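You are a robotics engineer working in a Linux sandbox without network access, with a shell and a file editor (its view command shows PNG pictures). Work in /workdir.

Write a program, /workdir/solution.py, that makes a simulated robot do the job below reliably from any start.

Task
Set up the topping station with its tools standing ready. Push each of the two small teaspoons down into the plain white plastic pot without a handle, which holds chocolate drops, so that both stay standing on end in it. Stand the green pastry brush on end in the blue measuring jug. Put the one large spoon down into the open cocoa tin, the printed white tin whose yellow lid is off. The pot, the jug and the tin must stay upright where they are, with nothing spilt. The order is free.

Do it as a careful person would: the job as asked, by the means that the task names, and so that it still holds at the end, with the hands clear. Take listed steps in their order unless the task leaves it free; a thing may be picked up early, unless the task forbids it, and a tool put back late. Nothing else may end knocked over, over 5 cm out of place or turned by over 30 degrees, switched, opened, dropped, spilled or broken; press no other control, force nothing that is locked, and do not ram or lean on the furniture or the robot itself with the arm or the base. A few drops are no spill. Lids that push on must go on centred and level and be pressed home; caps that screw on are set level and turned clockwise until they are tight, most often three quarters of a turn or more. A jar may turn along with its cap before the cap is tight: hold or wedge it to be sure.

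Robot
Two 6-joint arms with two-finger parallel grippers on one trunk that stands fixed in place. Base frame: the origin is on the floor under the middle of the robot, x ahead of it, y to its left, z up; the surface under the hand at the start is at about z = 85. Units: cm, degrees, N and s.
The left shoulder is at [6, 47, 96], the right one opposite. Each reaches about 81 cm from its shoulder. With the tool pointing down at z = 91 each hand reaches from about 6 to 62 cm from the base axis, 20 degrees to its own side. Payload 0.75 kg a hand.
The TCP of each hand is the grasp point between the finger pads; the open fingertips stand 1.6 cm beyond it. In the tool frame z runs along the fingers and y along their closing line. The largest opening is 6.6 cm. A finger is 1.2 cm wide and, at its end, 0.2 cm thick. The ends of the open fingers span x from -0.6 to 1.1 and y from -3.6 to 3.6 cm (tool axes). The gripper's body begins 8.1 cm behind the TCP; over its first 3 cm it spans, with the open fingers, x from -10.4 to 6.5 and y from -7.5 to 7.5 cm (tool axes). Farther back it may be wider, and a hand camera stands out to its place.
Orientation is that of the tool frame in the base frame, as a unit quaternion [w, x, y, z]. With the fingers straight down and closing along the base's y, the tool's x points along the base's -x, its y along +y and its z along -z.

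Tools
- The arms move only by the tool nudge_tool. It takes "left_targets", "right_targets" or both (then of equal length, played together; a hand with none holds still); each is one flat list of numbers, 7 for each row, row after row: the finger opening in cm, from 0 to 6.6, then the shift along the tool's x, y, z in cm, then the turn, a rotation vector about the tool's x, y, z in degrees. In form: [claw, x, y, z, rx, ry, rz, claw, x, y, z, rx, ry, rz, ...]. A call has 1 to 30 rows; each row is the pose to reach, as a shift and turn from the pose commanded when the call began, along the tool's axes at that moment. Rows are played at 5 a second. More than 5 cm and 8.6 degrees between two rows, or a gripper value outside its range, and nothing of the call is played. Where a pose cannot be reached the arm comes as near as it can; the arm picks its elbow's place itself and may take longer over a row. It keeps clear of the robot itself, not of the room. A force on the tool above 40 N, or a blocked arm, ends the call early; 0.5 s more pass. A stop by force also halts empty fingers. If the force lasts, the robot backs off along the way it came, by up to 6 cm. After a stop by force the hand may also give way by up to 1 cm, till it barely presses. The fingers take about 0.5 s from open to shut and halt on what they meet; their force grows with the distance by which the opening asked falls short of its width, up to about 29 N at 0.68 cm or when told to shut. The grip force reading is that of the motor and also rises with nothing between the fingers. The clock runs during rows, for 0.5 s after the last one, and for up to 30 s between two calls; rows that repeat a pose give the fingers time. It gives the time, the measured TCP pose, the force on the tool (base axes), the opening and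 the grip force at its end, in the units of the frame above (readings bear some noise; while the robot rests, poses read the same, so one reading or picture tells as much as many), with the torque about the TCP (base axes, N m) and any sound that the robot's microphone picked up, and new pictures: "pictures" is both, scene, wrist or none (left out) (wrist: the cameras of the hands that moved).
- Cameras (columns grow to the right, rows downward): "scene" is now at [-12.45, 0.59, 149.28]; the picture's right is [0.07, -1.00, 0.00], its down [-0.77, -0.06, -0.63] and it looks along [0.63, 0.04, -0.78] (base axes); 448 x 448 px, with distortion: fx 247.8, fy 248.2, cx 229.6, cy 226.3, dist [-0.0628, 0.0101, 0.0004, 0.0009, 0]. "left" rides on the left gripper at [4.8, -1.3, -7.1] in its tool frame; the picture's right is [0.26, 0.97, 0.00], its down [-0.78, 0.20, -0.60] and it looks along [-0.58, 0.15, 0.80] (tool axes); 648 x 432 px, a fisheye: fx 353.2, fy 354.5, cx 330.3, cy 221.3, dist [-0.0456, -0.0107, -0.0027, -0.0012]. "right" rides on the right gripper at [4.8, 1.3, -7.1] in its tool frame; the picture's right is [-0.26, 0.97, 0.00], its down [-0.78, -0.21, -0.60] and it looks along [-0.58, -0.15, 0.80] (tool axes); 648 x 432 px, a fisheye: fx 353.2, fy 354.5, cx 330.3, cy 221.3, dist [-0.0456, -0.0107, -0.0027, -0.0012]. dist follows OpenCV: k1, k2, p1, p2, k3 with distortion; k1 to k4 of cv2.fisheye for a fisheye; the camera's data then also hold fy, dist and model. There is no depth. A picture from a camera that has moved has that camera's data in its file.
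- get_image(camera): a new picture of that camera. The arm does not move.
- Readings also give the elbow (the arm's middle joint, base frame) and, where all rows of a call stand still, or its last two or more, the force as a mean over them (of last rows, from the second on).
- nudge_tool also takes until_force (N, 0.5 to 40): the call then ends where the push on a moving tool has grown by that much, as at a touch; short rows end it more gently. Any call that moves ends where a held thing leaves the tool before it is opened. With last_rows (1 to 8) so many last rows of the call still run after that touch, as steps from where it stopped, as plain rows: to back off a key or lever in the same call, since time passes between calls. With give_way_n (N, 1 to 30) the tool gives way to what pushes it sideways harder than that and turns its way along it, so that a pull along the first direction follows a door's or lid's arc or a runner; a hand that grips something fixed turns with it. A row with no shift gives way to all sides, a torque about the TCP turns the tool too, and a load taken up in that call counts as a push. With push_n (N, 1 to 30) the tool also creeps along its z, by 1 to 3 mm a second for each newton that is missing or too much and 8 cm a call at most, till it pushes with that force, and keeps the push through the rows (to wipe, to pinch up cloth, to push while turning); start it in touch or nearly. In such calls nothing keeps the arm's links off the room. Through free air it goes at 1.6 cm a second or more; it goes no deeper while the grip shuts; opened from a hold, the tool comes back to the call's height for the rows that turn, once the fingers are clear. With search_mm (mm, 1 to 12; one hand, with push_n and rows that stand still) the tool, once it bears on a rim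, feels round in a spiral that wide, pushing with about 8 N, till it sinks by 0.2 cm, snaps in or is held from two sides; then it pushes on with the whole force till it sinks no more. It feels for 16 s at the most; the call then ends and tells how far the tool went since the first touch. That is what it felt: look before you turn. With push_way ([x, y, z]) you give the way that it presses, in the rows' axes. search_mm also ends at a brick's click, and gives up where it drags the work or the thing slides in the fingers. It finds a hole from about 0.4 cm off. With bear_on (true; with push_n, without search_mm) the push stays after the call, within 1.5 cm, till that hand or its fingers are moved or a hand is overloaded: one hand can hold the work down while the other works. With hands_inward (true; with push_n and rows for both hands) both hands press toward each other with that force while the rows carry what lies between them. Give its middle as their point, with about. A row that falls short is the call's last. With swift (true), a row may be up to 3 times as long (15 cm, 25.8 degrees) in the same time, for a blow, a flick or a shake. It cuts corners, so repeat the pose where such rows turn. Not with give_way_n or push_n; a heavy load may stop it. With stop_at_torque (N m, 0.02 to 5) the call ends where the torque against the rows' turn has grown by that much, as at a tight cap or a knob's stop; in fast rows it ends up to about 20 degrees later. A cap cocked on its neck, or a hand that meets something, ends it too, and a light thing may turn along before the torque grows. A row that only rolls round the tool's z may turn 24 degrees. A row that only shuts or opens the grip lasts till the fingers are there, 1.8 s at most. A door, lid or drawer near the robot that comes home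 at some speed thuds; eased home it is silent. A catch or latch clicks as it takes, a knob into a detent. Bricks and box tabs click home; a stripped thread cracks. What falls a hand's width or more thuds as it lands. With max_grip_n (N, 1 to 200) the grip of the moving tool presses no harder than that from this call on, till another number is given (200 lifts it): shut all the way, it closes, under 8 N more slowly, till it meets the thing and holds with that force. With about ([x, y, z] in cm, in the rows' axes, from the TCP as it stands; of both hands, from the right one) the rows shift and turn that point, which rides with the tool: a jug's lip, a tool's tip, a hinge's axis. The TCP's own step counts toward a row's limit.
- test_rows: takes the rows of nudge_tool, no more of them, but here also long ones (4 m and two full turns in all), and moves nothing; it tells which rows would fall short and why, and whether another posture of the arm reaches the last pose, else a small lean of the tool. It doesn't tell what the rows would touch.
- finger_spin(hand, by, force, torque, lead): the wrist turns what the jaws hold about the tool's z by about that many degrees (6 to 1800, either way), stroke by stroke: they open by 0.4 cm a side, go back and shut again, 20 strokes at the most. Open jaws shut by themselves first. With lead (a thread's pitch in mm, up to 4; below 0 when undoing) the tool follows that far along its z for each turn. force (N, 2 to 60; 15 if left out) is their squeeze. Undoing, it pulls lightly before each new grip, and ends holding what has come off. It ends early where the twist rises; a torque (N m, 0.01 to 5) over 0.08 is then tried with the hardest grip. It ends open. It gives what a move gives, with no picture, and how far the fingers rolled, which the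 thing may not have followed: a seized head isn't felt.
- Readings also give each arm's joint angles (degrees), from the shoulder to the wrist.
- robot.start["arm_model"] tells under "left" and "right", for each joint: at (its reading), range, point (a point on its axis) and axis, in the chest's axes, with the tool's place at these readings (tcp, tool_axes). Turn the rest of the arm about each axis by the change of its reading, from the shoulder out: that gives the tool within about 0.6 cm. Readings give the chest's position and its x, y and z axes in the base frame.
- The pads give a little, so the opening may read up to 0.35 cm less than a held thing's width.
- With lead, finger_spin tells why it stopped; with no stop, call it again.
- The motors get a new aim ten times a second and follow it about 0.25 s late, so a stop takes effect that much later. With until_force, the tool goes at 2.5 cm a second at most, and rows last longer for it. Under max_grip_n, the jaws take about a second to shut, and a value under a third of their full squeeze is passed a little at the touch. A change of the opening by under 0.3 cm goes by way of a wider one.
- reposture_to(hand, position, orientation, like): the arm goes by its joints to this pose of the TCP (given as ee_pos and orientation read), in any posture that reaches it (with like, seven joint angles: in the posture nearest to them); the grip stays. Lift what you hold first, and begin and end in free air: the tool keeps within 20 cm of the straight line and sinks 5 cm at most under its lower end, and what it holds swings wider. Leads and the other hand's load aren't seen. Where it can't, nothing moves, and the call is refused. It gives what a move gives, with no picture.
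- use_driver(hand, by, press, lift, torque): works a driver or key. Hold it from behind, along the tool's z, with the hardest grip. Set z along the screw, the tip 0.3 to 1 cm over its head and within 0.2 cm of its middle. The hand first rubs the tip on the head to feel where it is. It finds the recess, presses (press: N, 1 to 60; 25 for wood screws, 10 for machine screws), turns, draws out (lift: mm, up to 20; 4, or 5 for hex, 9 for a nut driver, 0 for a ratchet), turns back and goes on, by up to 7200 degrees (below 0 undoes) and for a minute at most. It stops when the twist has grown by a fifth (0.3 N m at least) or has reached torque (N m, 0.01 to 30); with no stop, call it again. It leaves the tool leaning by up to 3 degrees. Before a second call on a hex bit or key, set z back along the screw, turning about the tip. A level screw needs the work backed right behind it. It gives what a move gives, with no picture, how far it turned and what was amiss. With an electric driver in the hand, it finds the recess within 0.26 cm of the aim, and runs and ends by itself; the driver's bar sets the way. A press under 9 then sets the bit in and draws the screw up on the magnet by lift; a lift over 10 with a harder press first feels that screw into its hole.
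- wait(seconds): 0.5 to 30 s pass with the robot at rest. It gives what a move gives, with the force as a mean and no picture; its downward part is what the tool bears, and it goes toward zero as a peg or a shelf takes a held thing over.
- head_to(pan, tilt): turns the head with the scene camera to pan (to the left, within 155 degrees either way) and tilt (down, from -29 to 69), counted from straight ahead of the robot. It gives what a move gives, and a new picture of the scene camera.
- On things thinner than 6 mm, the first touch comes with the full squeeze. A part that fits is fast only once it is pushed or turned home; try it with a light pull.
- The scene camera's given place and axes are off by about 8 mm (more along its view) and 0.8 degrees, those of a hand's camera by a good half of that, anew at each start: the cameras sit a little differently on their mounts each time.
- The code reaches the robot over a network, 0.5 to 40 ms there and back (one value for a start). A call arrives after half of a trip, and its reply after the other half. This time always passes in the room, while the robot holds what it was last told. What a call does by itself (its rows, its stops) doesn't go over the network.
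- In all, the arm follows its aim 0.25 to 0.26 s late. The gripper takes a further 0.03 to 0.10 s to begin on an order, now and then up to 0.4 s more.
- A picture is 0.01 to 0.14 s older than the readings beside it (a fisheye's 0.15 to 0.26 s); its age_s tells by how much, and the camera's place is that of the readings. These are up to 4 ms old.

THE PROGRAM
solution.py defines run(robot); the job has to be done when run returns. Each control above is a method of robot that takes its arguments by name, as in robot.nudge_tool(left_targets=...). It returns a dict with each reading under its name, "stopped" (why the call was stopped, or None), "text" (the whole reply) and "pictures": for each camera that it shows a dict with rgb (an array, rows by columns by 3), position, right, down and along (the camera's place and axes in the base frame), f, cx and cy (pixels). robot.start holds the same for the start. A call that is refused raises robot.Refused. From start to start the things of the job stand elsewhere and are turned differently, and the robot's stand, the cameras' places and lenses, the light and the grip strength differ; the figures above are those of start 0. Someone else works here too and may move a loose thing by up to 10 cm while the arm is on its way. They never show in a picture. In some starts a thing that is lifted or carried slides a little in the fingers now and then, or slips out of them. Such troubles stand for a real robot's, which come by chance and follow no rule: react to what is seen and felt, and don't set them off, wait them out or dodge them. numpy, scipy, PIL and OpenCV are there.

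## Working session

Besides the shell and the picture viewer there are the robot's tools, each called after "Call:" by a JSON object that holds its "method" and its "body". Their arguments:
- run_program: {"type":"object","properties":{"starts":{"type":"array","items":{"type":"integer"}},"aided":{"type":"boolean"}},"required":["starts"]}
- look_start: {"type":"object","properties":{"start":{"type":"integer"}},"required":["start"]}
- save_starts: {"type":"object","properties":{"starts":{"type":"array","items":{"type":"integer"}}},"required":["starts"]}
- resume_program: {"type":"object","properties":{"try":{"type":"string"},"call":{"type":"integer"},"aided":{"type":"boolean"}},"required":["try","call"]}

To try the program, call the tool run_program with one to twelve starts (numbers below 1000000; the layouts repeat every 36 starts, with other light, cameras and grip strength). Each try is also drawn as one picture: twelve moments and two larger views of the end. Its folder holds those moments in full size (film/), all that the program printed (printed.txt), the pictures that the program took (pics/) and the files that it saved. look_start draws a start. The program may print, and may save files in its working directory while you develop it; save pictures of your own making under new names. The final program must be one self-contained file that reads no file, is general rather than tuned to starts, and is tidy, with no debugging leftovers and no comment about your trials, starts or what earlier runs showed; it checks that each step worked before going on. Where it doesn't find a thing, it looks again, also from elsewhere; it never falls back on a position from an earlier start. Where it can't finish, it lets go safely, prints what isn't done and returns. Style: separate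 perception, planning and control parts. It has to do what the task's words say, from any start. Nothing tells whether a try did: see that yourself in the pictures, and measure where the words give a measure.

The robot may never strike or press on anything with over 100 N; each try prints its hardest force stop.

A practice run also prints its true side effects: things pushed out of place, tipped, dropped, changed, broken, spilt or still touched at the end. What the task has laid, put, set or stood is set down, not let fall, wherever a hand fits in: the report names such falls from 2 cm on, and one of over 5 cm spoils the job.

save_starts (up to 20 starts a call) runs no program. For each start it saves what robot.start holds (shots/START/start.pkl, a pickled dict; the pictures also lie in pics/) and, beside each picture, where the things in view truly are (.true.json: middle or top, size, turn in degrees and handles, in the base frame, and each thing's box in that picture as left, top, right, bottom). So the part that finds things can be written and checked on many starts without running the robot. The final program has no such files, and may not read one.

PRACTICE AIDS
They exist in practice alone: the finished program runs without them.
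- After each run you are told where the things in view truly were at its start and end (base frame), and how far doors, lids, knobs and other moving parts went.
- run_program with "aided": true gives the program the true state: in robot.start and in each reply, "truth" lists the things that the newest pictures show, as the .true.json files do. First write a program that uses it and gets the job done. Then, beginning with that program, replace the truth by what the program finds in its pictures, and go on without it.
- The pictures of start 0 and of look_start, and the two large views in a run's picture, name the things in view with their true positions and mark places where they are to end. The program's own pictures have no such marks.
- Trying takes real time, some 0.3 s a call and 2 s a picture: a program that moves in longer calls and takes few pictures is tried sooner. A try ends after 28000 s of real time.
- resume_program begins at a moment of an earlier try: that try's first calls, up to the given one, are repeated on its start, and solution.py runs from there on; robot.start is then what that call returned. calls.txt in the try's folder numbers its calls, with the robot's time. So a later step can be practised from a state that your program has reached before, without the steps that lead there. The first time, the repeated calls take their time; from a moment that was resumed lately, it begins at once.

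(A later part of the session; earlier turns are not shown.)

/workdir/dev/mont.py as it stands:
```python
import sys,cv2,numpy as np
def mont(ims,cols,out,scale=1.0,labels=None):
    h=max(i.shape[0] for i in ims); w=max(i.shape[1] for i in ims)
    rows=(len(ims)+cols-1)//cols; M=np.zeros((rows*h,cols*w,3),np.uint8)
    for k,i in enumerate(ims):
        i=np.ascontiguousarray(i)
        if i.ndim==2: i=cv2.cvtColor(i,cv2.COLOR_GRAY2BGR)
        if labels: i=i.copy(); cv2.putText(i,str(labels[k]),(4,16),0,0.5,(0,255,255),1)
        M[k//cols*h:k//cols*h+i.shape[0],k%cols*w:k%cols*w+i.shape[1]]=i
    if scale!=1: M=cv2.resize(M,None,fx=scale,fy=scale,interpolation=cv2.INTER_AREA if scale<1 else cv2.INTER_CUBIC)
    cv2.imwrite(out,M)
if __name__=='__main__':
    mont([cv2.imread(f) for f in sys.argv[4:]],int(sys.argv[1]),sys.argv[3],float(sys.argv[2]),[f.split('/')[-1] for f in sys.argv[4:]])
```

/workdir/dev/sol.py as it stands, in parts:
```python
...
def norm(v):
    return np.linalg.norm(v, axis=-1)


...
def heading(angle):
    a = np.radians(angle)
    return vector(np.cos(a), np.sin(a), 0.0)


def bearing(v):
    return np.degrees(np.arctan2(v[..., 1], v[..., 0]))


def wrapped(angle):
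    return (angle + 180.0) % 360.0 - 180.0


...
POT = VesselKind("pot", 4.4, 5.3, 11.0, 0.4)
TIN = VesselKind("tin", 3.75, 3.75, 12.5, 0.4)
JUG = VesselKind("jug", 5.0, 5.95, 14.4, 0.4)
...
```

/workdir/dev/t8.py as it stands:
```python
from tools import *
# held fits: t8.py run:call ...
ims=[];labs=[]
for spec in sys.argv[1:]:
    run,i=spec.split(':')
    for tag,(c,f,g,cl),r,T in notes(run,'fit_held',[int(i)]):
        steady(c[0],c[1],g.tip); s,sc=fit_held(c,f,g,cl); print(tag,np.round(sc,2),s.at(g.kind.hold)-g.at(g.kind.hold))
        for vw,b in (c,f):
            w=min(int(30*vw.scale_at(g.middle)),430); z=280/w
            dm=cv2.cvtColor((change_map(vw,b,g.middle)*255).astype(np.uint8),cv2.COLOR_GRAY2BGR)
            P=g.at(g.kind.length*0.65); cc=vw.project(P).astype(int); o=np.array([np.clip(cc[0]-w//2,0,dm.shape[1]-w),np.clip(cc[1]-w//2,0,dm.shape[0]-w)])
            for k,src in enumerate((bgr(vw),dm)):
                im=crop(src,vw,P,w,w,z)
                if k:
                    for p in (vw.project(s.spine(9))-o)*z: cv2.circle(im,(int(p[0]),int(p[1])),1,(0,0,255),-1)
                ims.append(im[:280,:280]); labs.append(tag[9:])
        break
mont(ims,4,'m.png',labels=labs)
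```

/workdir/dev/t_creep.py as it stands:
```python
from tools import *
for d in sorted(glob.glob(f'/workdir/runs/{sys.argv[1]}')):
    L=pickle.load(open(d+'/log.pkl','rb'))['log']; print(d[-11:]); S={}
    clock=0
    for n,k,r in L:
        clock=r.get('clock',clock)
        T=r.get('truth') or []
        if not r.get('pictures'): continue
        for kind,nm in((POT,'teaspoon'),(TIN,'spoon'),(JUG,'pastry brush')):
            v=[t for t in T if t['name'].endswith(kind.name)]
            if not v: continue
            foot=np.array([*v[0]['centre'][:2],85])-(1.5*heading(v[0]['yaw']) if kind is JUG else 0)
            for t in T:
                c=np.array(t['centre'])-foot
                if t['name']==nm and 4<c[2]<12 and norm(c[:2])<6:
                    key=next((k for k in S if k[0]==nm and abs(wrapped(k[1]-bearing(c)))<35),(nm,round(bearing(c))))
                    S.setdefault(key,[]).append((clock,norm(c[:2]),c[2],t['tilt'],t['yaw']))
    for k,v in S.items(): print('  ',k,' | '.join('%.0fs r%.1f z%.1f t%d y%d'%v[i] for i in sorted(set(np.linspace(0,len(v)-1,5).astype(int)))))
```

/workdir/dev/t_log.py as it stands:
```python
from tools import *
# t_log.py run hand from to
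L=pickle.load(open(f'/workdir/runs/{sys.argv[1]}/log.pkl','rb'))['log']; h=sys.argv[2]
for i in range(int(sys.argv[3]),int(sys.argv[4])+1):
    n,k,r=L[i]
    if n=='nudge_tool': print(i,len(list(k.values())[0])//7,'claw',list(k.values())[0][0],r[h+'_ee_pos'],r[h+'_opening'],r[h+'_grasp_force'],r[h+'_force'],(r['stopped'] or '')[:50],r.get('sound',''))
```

```bash
cd /workdir && grep -n "" runs/019_start78/trace.txt | sed -n '25,200p' | cut -d: -f2- | cut -c1-170
```

```text
[81]    stand cost 0.0
[83]    align 0.68
[87]    held 0.57 0.56 off [ 0.3 -0.3  0.3] rot [-0.4  4.5]
[87]    belief [-0.1 -0.7 27. ] tilt 94 ERR [-0.2 -0.3 -0.1] true tilt 94
[108]    lowered True [ 0.  -0.   0.2] open 0.97 error [ 0.3 -0.3  0.3]
[111]    standing 0.61 lean 1 placed [ 0.3  0.  10.1] true (array([ 0.1, -0.7,  9.9]), 80)
[115]  vessels jug0.47[ 49.1 -26.8] tin0.52[47.2 22. ] pot0.45[66.4 -2.9] shift [-0.4 -0.9]
[115]  scene t0.45(40,-9,176) b0.32(81,-35,-19) t0.31(39,10,8)
[115]  plan teaspoon right side -1 tilt -24 roll 0 hold 5.1 cost 10.5 RELAY
[118]    wrist t0.51(41,-10,176) t0.19(39,9,-156)
[118]  plan teaspoon right side -1 tilt -12 roll 0 hold 7.7 cost 10.7 RELAY
[120]    handle 0.69 [ 0.  -0.3] 1 z85.0 frozen
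[123]    handle 0.68 [-0.  -0.1] 1 z85.0 frozen
[133]    handle 0.73 [ 0.  -0.1] -0 z85.0 frozen
[136]   taken 0.5 hold 7.7
[154]  vessels jug0.48[ 49.1 -26.8] tin0.51[47.2 22. ] pot0.46[66.5 -2.9] shift [-0.3 -1. ]
[154]  scene t0.49(30,-9,78) t0.35(39,10,8) b0.34(83,-35,-16)
[154]  plan teaspoon right side 1 tilt 28 roll 0 hold 3.2 cost 5.8 
[156]    wrist t0.48(30,-10,81)
[156]  plan teaspoon right side 1 tilt 28 roll 0 hold 3.2 cost 5.9 
[158]    handle 0.66 [1.1 0.5] -1 z85.0
[161]    handle 0.78 [0.1 0.1] 0 z85.0
[172]    handle 0.68 [0.  0.3] 1 z84.7
[175]   taken 0.72 hold 3.3
[175]    stand cost 5.7
[177]    align 0.68
[181]    held 0.62 0.03 off [ 0.2  0.3 -0.7] rot [ 0.4 -3.2]
[181]    UNSEEN
[183]    stand cost 5.7
[186]    align 0.69
[190]    held 0.62 0.62 off [ 0.2 -0.1 -0.6] rot [ 3.4 -3.2]
[190]    belief [-1.5  0.7 22.3] tilt 106 ERR [-0.4  0.4 -0.2] true tilt 104
[206] TROUBLE ('the right arm was stopped: stopped in row 2 (right hand): the held thing left the tool; the commanded pose is now the measured one',)
[214]  vessels jug0.48[ 49.1 -26.8] tin0.51[47.1 21.9] pot0.44[66.4 -2.9] shift [-0.4 -1. ]
[214]  scene t0.35(39,10,8) b0.33(83,-35,-15)
[214]  plan teaspoon left side 1 tilt 12 roll 0 hold 3.2 cost 9.2 
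[216]    wrist t0.63(38,11,4)
[216]  plan teaspoon left side 1 tilt 12 roll 0 hold 3.2 cost 9.2 
[218]    handle 0.79 [ 0.3 -0.4] -1 z85.0
[221]    handle 0.77 [-0.2 -0.1] -0 z85.0
[231]    handle 0.86 [ 0.2 -0.1] -0 z85.2
[234]   taken 0.76 hold 3.0
[234]    stand cost 8.7
[236]    align 0.61
[240]    held 0.53 0.00 off [-0.  -0.  -1.6] rot [0.2 0.5]
[240]    UNSEEN
[242]    stand cost 8.7
[245]    align 0.61
[249]    held 0.65 0.57 off [-0.2 -1.  -0.3] rot [-2.4  0.8]
[249]    belief [-1.8 -1.  22.1] tilt 102 ERR [-0.1 -0.5 -0.1] true tilt 102
[252]    held 0.65 0.57 off [-0.3 -0.3  0.1] rot [0.6 0.5]
[252]    belief [-1.9 -0.  23. ] tilt 102 ERR [-0.1 -0.6 -0.1] true tilt 102
[274]    lowered True [ 0.  -0.   0.9] open 0.76 error [ 0.1 -0.9 -0.4]
[277]    standing 0.21 lean 6 placed [-3.5 -0.   8.2] true (array([-4. ,  0.8,  7.5]), 107)
[282]  vessels jug0.48[ 49.1 -26.7] tin0.52[47.2 21.9] pot0.42[66.4 -2.9] shift [-0.4 -0.9]
[282]  scene b0.33(81,-35,-19)
[284]  scene s0.23(80,-48,169)
[286]  scene t0.17(56,20,27)
[287] TROUBLE ('no hand gets at it',)
[288]  vessels jug0.47[ 49.1 -26.8] tin0.54[47.2 21.8] pot0.37[66.4 -2.8] shift [-0.4 -0.9]
[288]  scene b0.35(82,-35,-17)
[290]  scene s0.24(81,-48,167)
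[292]  scene t0.17(86,-9,-143) t0.17(49,17,-165)
[293] TROUBLE ('no hand gets at it',)
[294]  vessels jug0.47[ 49.1 -26.8] tin0.49[47.2 21.8] pot0.39[66.4 -2.9] shift [-0.4 -0.9]
[294]  scene b0.34(81,-34,-18)
[296]  scene s0.20(79,-48,170) t0.15(43,24,-151)
[297] TROUBLE ('no hand gets at it',)
[298]  vessels jug0.50[ 49.2 -26.8] tin0.49[47.  21.8] pot0.39[66.4 -2.9] shift [-0.4 -0.9]
[298]  scene b0.32(81,-35,-20)
[300]  scene s0.21(81,-48,169)
[302]  scene s0.26(23,-63,101)
[304]  scene 
[306]    wrist t0.28(23,14,-100) s0.27(22,-2,93)
[308] TROUBLE ('no hand gets at it',)
[309]  vessels jug0.45[ 48.9 -26.7] tin0.51[47.1 21.8] pot0.41[66.1 -2.7] shift [-0.4 -0.9]
[309]  scene b0.34(82,-35,-19)
[311]  scene s0.17(79,-48,167)
[313]  scene s0.20(67,-9,172)
[315]  scene 
[317]    wrist t0.27(23,13,-102) s0.25(22,-2,93)
[319]  plan teaspoon left side 1 tilt 12 roll 0 hold 3.2 cost 11.6 
[321]    wrist 
[321] TROUBLE ('it is not where it seemed to be',)
[323]  vessels jug0.47[ 49.2 -26.7] tin0.49[47.1 21.8] pot0.40[66.4 -3. ] shift [-0.4 -0.9]
[323]  scene b0.35(82,-35,-20) s0.23(25,43,96)
[325]  scene s0.20(79,-48,171)
[327]  scene t0.21(86,-9,-143) t0.18(55,19,25)
[328] TROUBLE ('no hand gets at it',)
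[329]  vessels jug0.47[ 49.1 -26.6] tin0.52[47.  21.8] pot0.38[66.6 -3. ] shift [-0.4 -0.9]
[329]  scene b0.34(81,-35,-18)
[331]  scene s0.24(81,-48,168) t0.16(64,1,-178)
[332] TROUBLE ('no hand gets at it',)
[333]  vessels jug0.46[ 49.2 -26.7] tin0.53[47.2 21.8] pot0.36[65.7 -2.7] shift [-0.4 -0.9]
[333]  scene b0.36(82,-34,-15)
[335]  scene s0.21(80,-48,168)
[337]  scene s0.24(23,-64,101) t0.15(68,-9,172) t0.15(80,-11,-13)
[338] TROUBLE ('no hand gets at it',)
[339]  vessels jug0.50[ 49.2 -26.7] tin0.52[47.2 21.9] pot0.38[66.4 -2.8] shift [-0.4 -0.9]
[339]  scene b0.33(82,-35,-18)
[341]  scene s0.21(81,-48,172)
[343]  scene t0.23(54,19,24)
[344] TROUBLE ('no hand gets at it',)
```

```bash
cd /workdir && cat runs/019_start80/trace.txt | grep -vE "handle|wrist|stand cost" | sed -n '22,120p' | cut -c1-150
```

```text
[93]   taken 0.99 hold 5.4
[96]    align 0.57
[100]    held 0.69 0.33 off [0.9 0.9 0. ] rot [-2.9  0. ]
[100]    belief [ 1.2  0.4 26.7] tilt 94 ERR [ 0.1 -0.  -0.1] true tilt 92
[121]    lowered True [ 0.1 -0.  -0.3] open 0.91 error [0.9 0.9 0. ]
[124]    standing 0.34 lean 10 placed [0.1 0.1 9.6] true (array([ 0.6, -1.2,  9.4]), 71)
[129]  vessels jug0.58[68.6 -9.1] tin0.54[61.3 36.1] pot0.49[69.8 15.7] shift [-0.5 -1. ]
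[129]  scene t0.49(42,27,-8) t0.39(49,13,-111) t0.20(84,-53,176) t0.16(39,-53,-175) s0.16(62,-61,178) t0.15(29,-58,-137)
[129]  plan teaspoon left side 1 tilt 28 roll 0 hold 3.2 cost 4.6 
[131]  plan teaspoon left side 1 tilt 28 roll 0 hold 3.2 cost 4.7 
[150]   taken 0.72 hold 3.2
[152]    align 0.58
[156]    held 0.41 0.08 off [ 1.   0.9 -0.5] rot [-4.9 -1.2]
[156]    UNSEEN
[160]    align 0.64
[164]    held 0.72 0.39 off [ 0.1 -0.8  0.8] rot [-1.4 -1.9]
[164]    belief [-1.6 -1.3 23.3] tilt 104 ERR [-0.3 -0.2  0. ] true tilt 104
[181]    lowered True [-0.2 -0.1  1.6] open 0.72 error [ 0.1 -0.8  0.8]
[184]    standing 0.27 lean 21 placed [-3.6 -1.1  8.8] true (array([-3.8, -1. ,  7.9]), 108)
[189]  vessels jug0.57[68.6 -9.1] tin0.50[61.3 36.2] pot0.49[69.7 15.5] shift [-0.4 -0.7]
[189]  scene t0.43(49,13,-110) s0.19(62,-61,178) t0.16(83,-53,171) t0.15(73,-32,34)
[189]  plan teaspoon left side -1 tilt 20 roll 0 hold 3.2 cost 9.6 
[191]  plan teaspoon left side -1 tilt 20 roll 0 hold 3.2 cost 9.3 
[208]   taken 0.72 hold 3.5
[210]    align 0.59
[213]    held 0.44 0.17 off [ 1.4  1.3 -0.1] rot [-7.6 -3.2]
[213]    UNSEEN
[218]    align 0.75
[221]    held 0.64 0.40 off [-0.1 -1.1  1.7] rot [-4.8 -4. ]
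[221]    belief [ 1.5 -2.5 24.3] tilt 91 ERR [-1.3 -0.8 -0.3] true tilt 103
[224]    held 0.62 0.36 off [ 0.  -0.1  0.2] rot [0.8 1.1]
[224]    belief [ 1.   1.3 23.2] tilt 89 ERR [-1.2 -1.  -0. ] true tilt 103
[239]    lowered False [-0.8 -1.2 15.4] open 0.65 error [ 0.2 -1.2  1.9]
[243]    align 0.48
[247]    held 0.56 0.26 off [-2.2 -3.3 -0.1] rot [-1.  -5.6]
[247]    belief [ 0.5 -0.4 22.9] tilt 95 ERR [-1.4 -1.5  0.1] true tilt 99
[250]    held 0.47 0.24 off [-2.4 -3.1 -0.4] rot [-0.4  0.4]
[250]    belief [-1.   0.8 22.5] tilt 98 ERR [-1.5 -2.1 -0.1] true tilt 102
[266]    lowered False [ 0.7 -1.1 15.5] open 0.65 error [-0.8 -3.6  1.7]
[271]    align 0.58
[275]    held 0.43 0.25 off [-1.4 -0.4  0.7] rot [-0.  -0.5]
[275]    belief [-0.4  2.3 22.4] tilt 99 ERR [-0.7  0.1 -0.8] true tilt 100
[294]    lowered False [ 0.6 -1.2 15.3] open 0.61 error [-0.5 -2.7  1.5]
[296] TROUBLE ('it does not go in',)
[324]  vessels jug0.61[68.6 -9.1] tin0.53[61.3 36.2] pot0.45[70.2 18.2] shift [-0.4 -0.8]
[324]  scene t0.50(42,12,-119) t0.17(73,-33,-144) t0.15(26,-65,84)
[324]  plan teaspoon left side 1 tilt 20 roll 0 hold 3.2 cost 8.2 
[326]  plan teaspoon left side 1 tilt 20 roll 0 hold 3.2 cost 8.3 
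[344]   taken 0.72 hold 3.2
[346]    align 0.68
[349]    held 0.43 0.08 off [-0.4 -2.4  0.6] rot [ 0.1 -1.8]
[349]    UNSEEN
[352]    align 0.65
[355]    held 0.68 0.43 off [ 0.6 -0.5  0.5] rot [-4.4  0.5]
[355]    belief [ 0.3  0.6 23.2] tilt 93 ERR [-0.8 -0.4 -0.3] true tilt 102
[358]    held 0.69 0.42 off [-0.1 -0.4  0.1] rot [-0.6  0.8]
[358]    belief [-1.   1.1 23.1] tilt 98 ERR [-0.7 -0.5 -0.1] true tilt 108
[374]    lowered True [0.1 0.3 1.7] open 0.68 error [ 0.4 -0.9  0.6]
[377]    standing 0.31 lean 29 placed [-1.9  2.9  9. ] true (array([-2.5,  2.6,  7.5]), 122)
[381]  vessels jug0.58[68.6 -9.1] tin0.54[61.4 36.2] pot0.49[70.2 18.4] shift [-0.4 -0.7]
[381]  scene t0.24(50,-65,112) t0.21(85,-53,179) t0.19(76,-30,-167) s0.19(30,-56,13) t0.16(88,-30,159)
```

```bash
cd /workdir/dev; cat > t_end.py <<'EOF'
from tools import *
for d in sorted(glob.glob(f'/workdir/runs/{sys.argv[1]}')):
    try: L=pickle.load(open(d+'/log.pkl','rb'))['log']
    except FileNotFoundError: continue
    S={}
    for n,k,r in L:
        T=r.get('truth') or []
        if not r.get('pictures'): continue
        for kind,nm in((POT,'teaspoon'),(TIN,'spoon'),(JUG,'pastry brush')):
            v=[t for t in T if t['name'].endswith(kind.name)]
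            if not v: continue
            foot=np.array([*v[0]['centre'][:2],85])-(1.5*heading(v[0]['yaw']) if kind is JUG else 0)
            for t in T:
                c=np.array(t['centre'])-foot
                if t['name']==nm and 4<c[2]<12 and norm(c[:2])<6:
                    key=next((k for k in S if k[0]==nm and (nm!='teaspoon' or abs(wrapped(k[1]-bearing(c)))<25)),(nm,round(bearing(c))))
                    lo,hi=t['foot_top_z']; S[key]=f"{nm[:3]}@{bearing(c):.0f} r{norm(c[:2]):.1f} foot{lo-85:.1f} top{hi-85:.1f} t{t['tilt']}"
    print(d[-11:],' | '.join(S.values()))
EOF
python t_end.py '01[79]*'; python t_log.py 019_start80 left 224 240;  python t_log.py 019_start80 left 255 267; python t_log.py 019_start82 right 134 144
```

```text
17_start103 pas@42 r4.5 foot0.3 top21.3 t84 | spo@-93 r2.1 foot0.0 top18.6 t72 | tea@82 r3.7 foot0.2 top14.4 t91 | tea@169 r3.8 foot0.3 top14.4 t104
017_start40 pas@-156 r1.7 foot0.1 top18.5 t122 | spo@-99 r1.8 foot-0.2 top18.8 t74 | tea@-87 r3.4 foot0.1 top14.3 t77 | tea@168 r4.2 foot0.5 top14.4 t106
017_start50 pas@45 r1.7 foot0.1 top18.5 t58 | spo@-73 r1.7 foot-0.2 top18.3 t68 | tea@-79 r3.8 foot0.2 top14.5 t83 | tea@163 r4.1 foot0.6 top14.2 t110
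017_start74 pas@-122 r2.4 foot-0.1 top18.6 t122 | spo@-111 r2.2 foot0.0 top18.8 t74 | tea@161 r4.2 foot0.6 top14.4 t108 | tea@-94 r4.1 foot0.7 top14.9 t84
19_start102 pas@-139 r4.2 foot0.3 top21.1 t101 | spo@-66 r2.0 foot0.0 top18.5 t71 | tea@-143 r3.8 foot0.2 top13.7 t114 | tea@-97 r4.0 foot0.7 top14.8 t105
19_start105 pas@19 r3.8 foot0.2 top20.7 t73 | tea@83 r3.5 foot-0.1 top14.0 t103 | tea@-63 r3.6 foot0.3 top14.6 t84 | spo@-70 r2.3 foot0.2 top19.5 t101
019_start73 pas@46 r4.4 foot0.3 top21.3 t83 | spo@-71 r2.1 foot0.0 top18.6 t72 | tea@-178 r3.4 foot0.2 top14.3 t89 | tea@-12 r3.8 foot0.4 top14.4 t78
019_start78 pas@37 r4.4 foot0.3 top21.2 t82 | spo@-103 r1.7 foot-0.1 top18.3 t69 | tea@27 r1.3 foot-0.1 top13.0 t99 | tea@-28 r1.9 foot-0.1 top12.8 t119 | tea@169 r4.1 foot0.5 top14.4 t107
019_start80 pas@-128 r4.4 foot0.3 top21.2 t100 | spo@-62 r1.5 foot-0.1 top18.0 t66 | tea@-149 r1.2 foot0.1 top11.6 t132 | tea@134 r3.6 foot1.2 top13.8 t122
019_start82 pas@-127 r4.1 foot0.2 top21.0 t102 | spo@-19 r1.8 foot-0.2 top18.7 t72 | tea@-128 r3.9 foot0.4 top14.4 t106
019_start84 pas@-126 r4.1 foot0.2 top21.0 t102 | spo@-27 r2.2 foot0.0 top18.7 t73 | tea@-153 r3.0 foot0.3 top12.8 t124 | tea@-76 r4.1 foot0.9 top14.8 t80
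019_start88 pas@-142 r4.4 foot0.3 top21.2 t98 | spo@-67 r2.3 foot0.0 top18.7 t73 | tea@-139 r4.1 foot0.2 top14.1 t107 | tea@-64 r3.7 foot0.5 top14.7 t95
019_start90 pas@71 r4.4 foot0.3 top21.2 t81 | spo@-74 r1.9 foot-0.1 top18.4 t70 | tea@-130 r4.2 foot0.3 top14.1 t108 | tea@160 r3.5 foot0.0 top14.3 t98
019_start95 pas@-128 r3.5 foot0.2 top20.6 t109 | spo@-71 r2.1 foot0.0 top18.6 t72 | tea@26 r3.2 foot0.1 top13.9 t72 | tea@-175 r3.7 foot0.5 top13.9 t113
225 2 claw 0.0 [69.1, 17.92, 109.93] 0.65 16.1 [25.6, -17.7, 3.1]  
226 2 claw 0.0 [69.1, 18.02, 108.93] 0.65 16.6 [24.6, -16.9, 3.2]  
227 2 claw 0.0 [69.09, 18.07, 108.19] 0.65 15.9 [23.3, -15.4, 2.6]  
228 2 claw 0.0 [69.06, 18.04, 107.53] 0.65 16.0 [21.7, -14.3, 2.9]  
229 2 claw 0.0 [69.04, 18.17, 106.61] 0.65 15.8 [20.8, -14.8, 1.4]  
230 3 claw 0.0 [69.17, 18.15, 105.34] 0.65 16.1 [2.3, -2.0, 4.4]  
231 2 claw 0.0 [69.17, 18.08, 104.28] 0.65 15.8 [1.2, -3.1, 4.3]  
232 2 claw 0.0 [69.07, 18.06, 103.39] 0.65 16.0 [2.6, -3.1, 5.9]  
233 11 claw 0.0 [69.89, 18.95, 97.25] 0.65 16.2 [3.3, -2.6, 5.4]  
234 3 claw 0.0 [69.86, 19.18, 96.81] 0.65 15.9 [3.9, -3.0, 4.1]  
235 3 claw 0.0 [69.91, 19.21, 96.8] 0.65 15.0 [1.7, -2.6, 7.4]  
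236 2 claw 0.0 [69.97, 19.25, 96.81] 0.65 15.5 [3.3, -2.8, 9.6]  
237 2 claw 0.0 [70.01, 19.28, 96.82] 0.65 16.0 [3.2, -3.2, 10.2]  
238 1 claw 0.0 [69.93, 19.42, 96.72] 0.65 15.9 [-3.8, 2.6, 6.5]  
239 22 claw 0.0 [69.02, 17.91, 109.74] 0.65 16.0 [-2.9, 2.4, -9.2]  
240 30 claw 0.0 [50.37, 16.33, 97.77] 0.65 16.3 [2.2, -2.2, 5.1]  
255 2 claw 0.0 [67.9, 20.48, 106.35] 0.65 15.2 [2.0, -3.4, 4.4]  
256 2 claw 0.0 [67.85, 20.52, 105.46] 0.65 15.2 [1.3, -3.1, 4.7]  
257 2 claw 0.0 [67.89, 20.54, 104.44] 0.65 15.4 [1.8, -3.3, 5.1]  
258 2 claw 0.0 [67.87, 20.53, 103.5] 0.65 15.1 [1.8, -1.8, 5.7]  
259 12 claw 0.0 [66.97, 21.52, 96.96] 0.65 14.9 [3.1, -2.6, 4.1]  
260 3 claw 0.0 [67.16, 21.8, 96.9] 0.65 15.3 [-15.3, 6.9, 3.5]  
261 3 claw 0.0 [67.25, 21.84, 96.89] 0.65 15.1 [0.7, -1.3, 6.3]  
262 2 claw 0.0 [67.26, 21.82, 96.92] 0.65 15.6 [0.8, -1.0, 8.4]  
263 2 claw 0.0 [67.36, 21.83, 96.92] 0.65 16.8 [1.4, -2.5, 10.2]  
264 1 claw 0.0 [67.33, 21.95, 96.86] 0.65 16.5 [-4.0, 2.0, 4.0]  
265 22 claw 0.0 [68.0, 20.68, 109.61] 0.65 15.9 [0.1, 0.5, -8.2]  
266 3 claw 0.0 [67.91, 20.61, 110.02] 0.65 17.0 [0.9, 1.2, -6.9]  
267 30 claw 0.0 [61.7, 19.28, 132.94] 0.65 15.8 [-4.9, 2.9, -2.1]  
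134 2 claw 3.4 [44.01, -7.41, 86.61] 3.4 0.0 [3.0, 2.6, 5.1]  
135 2 claw 3.4 [43.97, -7.42, 86.53] 3.43 0.2 [0.2, 1.2, 9.0]  
136 2 claw 3.4 [43.98, -7.4, 86.53] 3.43 1.1 [1.2, 2.9, 12.8]  
137 2 claw 3.4 [43.99, -7.38, 86.53] 3.5 2.3 [2.5, 4.7, 17.9]  
138 1 claw 3.4 [43.97, -7.41, 86.54] 3.43 0.4 [-13.9, -15.8, 5.7]  
140 2 claw 0.0 [44.21, -7.5, 86.44] 0.65 18.2 [-3.6, -5.8, 5.1]  
141 4 claw 0.0 [44.09, -7.54, 88.2] 0.65 19.5 [-0.2, -0.2, -9.4]  
142 8 claw 0.0 [44.12, -7.35, 97.12] 0.0 0.0 [0.3, -0.3, -7.9]  
143 2 claw 1.3 [44.14, -7.35, 97.21] 1.29 0.1 [1.7, 1.3, -7.5]  
144 7 claw 1.3 [44.1, -7.3, 104.19] 1.29 0.1 [-17.7, -22.3, -10.6]  
```

```bash
cd /workdir/dev; rm -f m.png; OMP_NUM_THREADS=1 timeout 300 python t8.py 019_start80:221 019_start80:247 019_start80:275 019_start80:355
```

```text
019_start80:221 [0.65 0.41] [-0.07 -1.12  1.69]
019_start80:247 [0.56 0.26] [-2.03 -3.04 -0.12]
019_start80:275 [0.43 0.26] [-1.51 -0.38  1.28]
019_start80:355 [0.68 0.42] [ 0.46 -0.74  0.71]
```

View /workdir/dev/m.png

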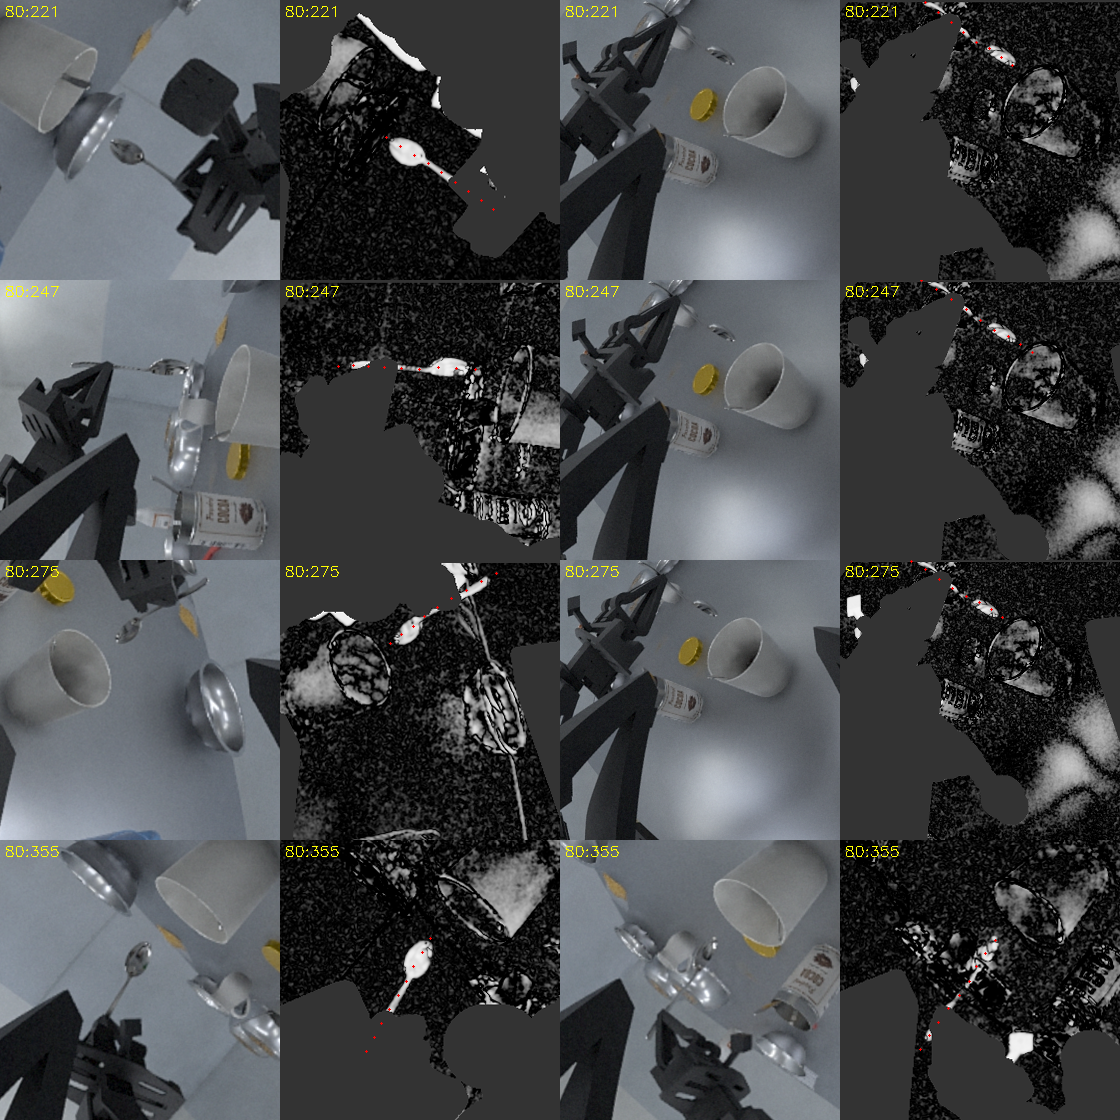

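```bash
cd /workdir/dev; python t_creep.py '019*' | grep -E "start|teasp" | cut -c1-170; for s in 73 84 88 90 95 102 105; do echo == $s; grep -E "plan tea|taken|belief|lowered|standing|stand cost" ../runs/019_start$s/trace.txt | awk '/plan tea/{p=$0;t=1} /taken/{if(t){print p; print}} /stand cost/{c=$0} /belief/{b=$0} /lowered/{if(t){print c; print b; print}} /standing/{if(t)print; t=0}' | cut -c1-130; done
```

```text
19_start102
   ('teaspoon', -143) 443s r3.9 z6.9 t113 y66 | 468s r3.9 z6.9 t113 y66 | 499s r3.9 z6.9 t113 y66 | 515s r3.9 z6.9 t113 y66 | 564s r3.8 z6.9 t114 y69
   ('teaspoon', -97) 552s r3.9 z7.8 t105 y76 | 564s r4.0 z7.8 t105 y77
19_start105
   ('teaspoon', 93) 394s r3.7 z7.1 t107 y-111 | 471s r3.7 z7.1 t107 y-111 | 560s r3.6 z7.0 t106 y-114 | 687s r3.6 z7.0 t106 y-115 | 787s r3.5 z7.0 t103 y-126
   ('teaspoon', -61) 509s r3.8 z7.8 t86 y107 | 578s r3.8 z7.8 t85 y107 | 676s r3.7 z7.7 t85 y107 | 713s r3.6 z7.6 t84 y108 | 787s r3.6 z7.5 t84 y108
019_start73
   ('teaspoon', 164) 410s r3.6 z7.3 t100 y-10 | 442s r3.6 z7.3 t99 y-10 | 517s r3.6 z7.3 t96 y-1 | 558s r3.6 z7.3 t93 y8 | 628s r3.4 z7.3 t89 y17
   ('teaspoon', -12) 611s r3.8 z7.4 t78 y-180 | 628s r3.8 z7.4 t78 y-179
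019_start78
   ('teaspoon', 23) 448s r1.3 z6.5 t102 y-170 | 470s r1.3 z6.5 t102 y-170 | 516s r1.3 z6.5 t101 y-170 | 555s r1.3 z6.4 t99 y-170 | 559s r1.3 z6.4 t99 y-170
   ('teaspoon', -28) 598s r1.9 z6.4 t118 y177 | 651s r1.9 z6.4 t119 y177 | 696s r1.9 z6.4 t119 y177 | 752s r1.9 z6.4 t119 y177 | 803s r1.9 z6.4 t119 y177
   ('teaspoon', 169) 598s r4.1 z7.5 t107 y-16 | 651s r4.1 z7.4 t107 y-16 | 696s r4.1 z7.4 t107 y-16 | 752s r4.1 z7.4 t107 y-16 | 803s r4.1 z7.4 t107 y-16
== 73
[146]  plan teaspoon right side 1 tilt 36 roll 0 hold 3.2 cost 3.8 
[164]   taken 0.73 hold 3.1
[172]    stand cost 3.2
[178]    belief [-1.8  1.3 22.1] tilt 99 ERR [ 0.4  0.5 -0.3] true tilt 103
[199]    lowered True [ 0.2  0.2 -0.1] open 0.13 error [-0.6  0.6 -0.3]
[202]    standing 0.21 lean 16 placed [-2.7  1.7  7.2] true (array([-3.5,  1. ,  7.3]), 100)
[208]  plan teaspoon right side 1 tilt -24 roll 0 hold 5.1 cost 9.6 RELAY
[226]   taken 0.62 hold 5.0
[246]  plan teaspoon right side -1 tilt 20 roll 0 hold 3.2 cost 4.9 
[265]   taken 0.73 hold 3.3
[265]    stand cost 4.8
[272]    belief [ 0.7 -0.7 22.6] tilt 92 ERR [-0.5  0.3 -0.3] true tilt 87
[292]    lowered True [0.3 0.2 0.4] open 0.73 error [-1.3 -0.3 -0. ]
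[295]    standing 0.44 lean 32 placed [ 3.2 -0.9  7.8] true (array([ 3.7, -0.8,  7.4]), 78)
== 84
[162]  plan teaspoon right side 1 tilt -24 roll 0 hold 5.1 cost 7.6 RELAY
[179]   taken 0.65 hold 4.7
[198]  plan teaspoon right side -1 tilt 28 roll 0 hold 3.2 cost 3.0 
[228]   taken 0.78 hold 3.0
[228]    stand cost 2.2
[234]    belief [-1.4  1.3 21.7] tilt 92 ERR [ 0.1 -0.3 -0.4] true tilt 90
[255]    lowered True [ 0.   0.5 -0.1] open 0.78 error [-0.6 -0.  -1.1]
[258]    standing 0.29 lean 24 placed [-2.9  1.3  7.2] true (array([-3.4, -0.7,  7. ]), 119)
[264]  plan teaspoon left side -1 tilt 20 roll 0 hold 3.2 cost 7.0 
[282]   taken 0.74 hold 3.3
[282]    stand cost 6.8
[288]    belief [-0.9 -1.7 22.9] tilt 86 ERR [-0.4 -0.1  0.1] true tilt 85
[307]    lowered True [-0.  -0.1  0.6] open 0.74 error [-0.9 -0.   0.2]
[310]    standing 0.26 lean 9 placed [-0.3 -3.2  8. ] true (array([ 1. , -4. ,  7.8]), 80)
== 88
[146]  plan teaspoon right side 1 tilt 28 roll 0 hold 3.2 cost 4.3 
[165]   taken 0.74 hold 3.1
[165]    stand cost 3.5
[176]    belief [-1.1 -1.  23.6] tilt 105 ERR [-0.7  0.1 -0.3] true tilt 103
[196]    lowered True [-0.   0.   1.2] open 0.74 error [ 0.1 -0.4  0.8]
[199]    standing 0.44 lean 20 placed [-3.  -1.9  8.4] true (array([-2.9, -2.9,  7.3]), 108)
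[206]  plan teaspoon right side -1 tilt -24 roll 0 hold 5.1 cost 9.9 RELAY
[225]   taken 0.61 hold 5.3
[247]  plan teaspoon right side 1 tilt 28 roll 0 hold 3.2 cost 5.0 
[268]   taken 0.74 hold 3.2
[268]    stand cost 4.6
[274]    belief [ 0.9 -2.4 23.1] tilt 102 ERR [-0.5 -0.3 -0.2] true tilt 98
[293]    lowered True [ 0.3 -0.3  1.3] open 0.72 error [ 0.1 -0.9  0.5]
[296]    standing 0.44 lean 17 placed [ 1.3 -3.4  8.6] true (array([ 1.6, -3.3,  7.6]), 95)
== 90
[174]  plan teaspoon left side -1 tilt 28 roll 0 hold 3.2 cost 3.2 
[191]   taken 0.69 hold 3.5
[208]    stand cost 3.6
[218]    belief [-1.3 -1.1 22.8] tilt 102 ERR [-0.1  0.6  0.2] true tilt 102
[236]    lowered True [-0.2 -0.1  1. ] open 0.15 error [0.3 0.1 0.2]
[239]    standing 0.45 lean 20 placed [-2.8 -2.4  8.3] true (array([-2.7, -3.3,  7.7]), 108)
[246]  plan teaspoon left side -1 tilt -12 roll 0 hold 5.1 cost 10.9 RELAY
[265]   taken 0.57 hold 5.3
[285]  plan teaspoon left side 1 tilt 28 roll 0 hold 3.2 cost 6.6 
[303]   taken 0.72 hold 3.3
[320]    stand cost 6.7
[330]    belief [-1.7  0.6 22.7] tilt 99 ERR [0.  0.1 0.2] true tilt 100
[351]    lowered True [ 0.2 -0.2  0.2] open 0.15 error [ 0.4 -0.2 -0.2]
[354]    standing 0.44 lean 19 placed [-2.6  1.5  7.5] true (array([-2.7, -3.2,  7.2]), 108)
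== 95
[139]  plan teaspoon right side 1 tilt -36 roll 0 hold 5.1 cost 7.6 RELAY
[156]   taken 0.59 hold 4.3
[178]  plan teaspoon right side 1 tilt 28 roll 0 hold 3.2 cost 2.8 
[195]   taken 0.77 hold 3.0
[195]    stand cost 1.9
[206]    belief [ 0.2  2.1 22.3] tilt 86 ERR [-0.1  0.8 -0.9] true tilt 85
[229]    lowered True [-0.2  0.4 -1.2] open 0.73 error [ 0.6  0.  -1.4]
[232]    standing 0.38 lean 14 placed [-0.   3.3  6.1] true (array([3. , 1.5, 7. ]), 73)
[238]  plan teaspoon left side 1 tilt 0 roll 0 hold 5.1 cost 8.1 RELAY
[256]   taken 0.59 hold 5.4
[277]  plan teaspoon right side 1 tilt 36 roll 0 hold 3.2 cost 4.1 
[295]   taken 0.7 hold 3.3
[303]    stand cost 3.8
[312]    belief [-1.8 -0.1 22.6] tilt 103 ERR [-0.5  0.5 -0.2] true tilt 102
[333]    lowered True [-0.2  0.3 -0.2] open 0.7 error [ 0.1 -0.9 -1.5]
[336]    standing 0.25 lean 17 placed [-3.9  0.6  7.1] true (array([-3.7, -0.3,  7.2]), 113)
== 102
[6]  plan teaspoon left side -1 tilt -24 roll 0 hold 5.1 cost 9.5 RELAY
[26]   taken 0.6 hold 5.0
[6]  plan teaspoon left side -1 tilt -24 roll 0 hold 5.1 cost 9.5 RELAY
[66]   taken 2.18 hold 3.0
[66]    stand cost 0.9
[77]    belief [-1.3 -2.  29.5] tilt 98 ERR [ 0.6 -0.1  0.3] true tilt 97
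[106]    lowered True [ 0.1 -0.3 -0.3] open 2.12 error [ 2.5  1.1 -0.5]
[109]    standing 0.69 lean 13 placed [-2.7 -3.  10.6] true (array([-3.2, -2.8, 10.7]), 101)
[173]  plan teaspoon right side 1 tilt 28 roll 0 hold 3.2 cost 4.2 
[191]   taken 0.76 hold 3.2
[191]    stand cost 3.8
[202]    belief [-2.2  0.2 22.7] tilt 102 ERR [-0.6  0.8 -0.5] true tilt 102
[223]    lowered True [-0.   0.1 -0.8] open 0.76 error [-0.7  1.8 -1.3]
[226]    standing 0.32 lean 19 placed [-3.4 -0.1  6.5] true (array([-3.1, -2.3,  6.9]), 113)
[232]  plan teaspoon right side 1 tilt 28 roll 0 hold 3.2 cost 4.3 
[249]   taken 0.76 hold 3.1
[249]    stand cost 3.2
[258]    belief [-0.3 -1.6 22.4] tilt 101 ERR [-0.4  0.8 -0.3] true tilt 98
[279]    lowered True [ 0.1 -0.2 -0.5] open 0.76 error [-0.   1.2 -1.1]
[282]    standing 0.22 lean 18 placed [-0.6 -3.6  6.8] true (array([-0.5, -3.9,  7.8]), 105)
== 105
[144]  plan teaspoon right side 1 tilt 28 roll 0 hold 3.2 cost 5.8 
[162]   taken 0.73 hold 3.0
[162]    stand cost 2.5
[171]    belief [-0.4  1.5 22.4] tilt 95 ERR [-0.1 -0.1 -0.1] true tilt 95
[192]    lowered True [-0.2  0.3  0.1] open 0.14 error [-0.5 -0.   0.2]
[195]    standing 0.39 lean 13 placed [-1.5  3.1  7.4] true (array([-0.2,  3.7,  7.1]), 107)
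[201]  plan teaspoon right side -1 tilt 28 roll 0 hold 3.2 cost 3.8 
[218]   taken 0.73 hold 3.5
[218]    stand cost 4.1
[228]    belief [ 1.2 -1.3 23.2] tilt 90 ERR [ 0.2  0.4 -0.4] true tilt 88
[247]    lowered True [ 0.1 -0.1  0.4] open 0.73 error [ 0.1  0.8 -0.1]
[250]    standing 0.28 lean 9 placed [ 1.5 -2.8  7.7] true (array([ 1.8, -3.3,  7.8]), 86)Traceback (most recent call last):
  File "/workdir/dev/t_creep.py", line 3, in <module>
    L=pickle.load(open(d+'/log.pkl','rb'))['log']; print(d[-11:]); S={}
                  ~~~~^^^^^^^^^^^^^^^^^^^
FileNotFoundError: [Errno 2] No such file or directory: '/workdir/runs/019_start79/log.pkl'
```

```bash
cd /workdir; ls; wc -l src/*.py; cat dev/build.sh
```

```text
dev
pics
runs
shots
solution.py
src
start0
  241 src/00_head.py
  256 src/10_view.py
  104 src/11_flat.py
  125 src/12_vessel.py
  135 src/13_held.py
  130 src/14_table.py
  173 src/20_arm.py
  185 src/21_plan.py
  220 src/30_control.py
  496 src/40_job.py
 2065 total
#!/bin/bash
# build.sh [extra dev file]
cd /workdir; cat src/*.py $1 > solution.py; cat src/*.py > dev/sol.py
```

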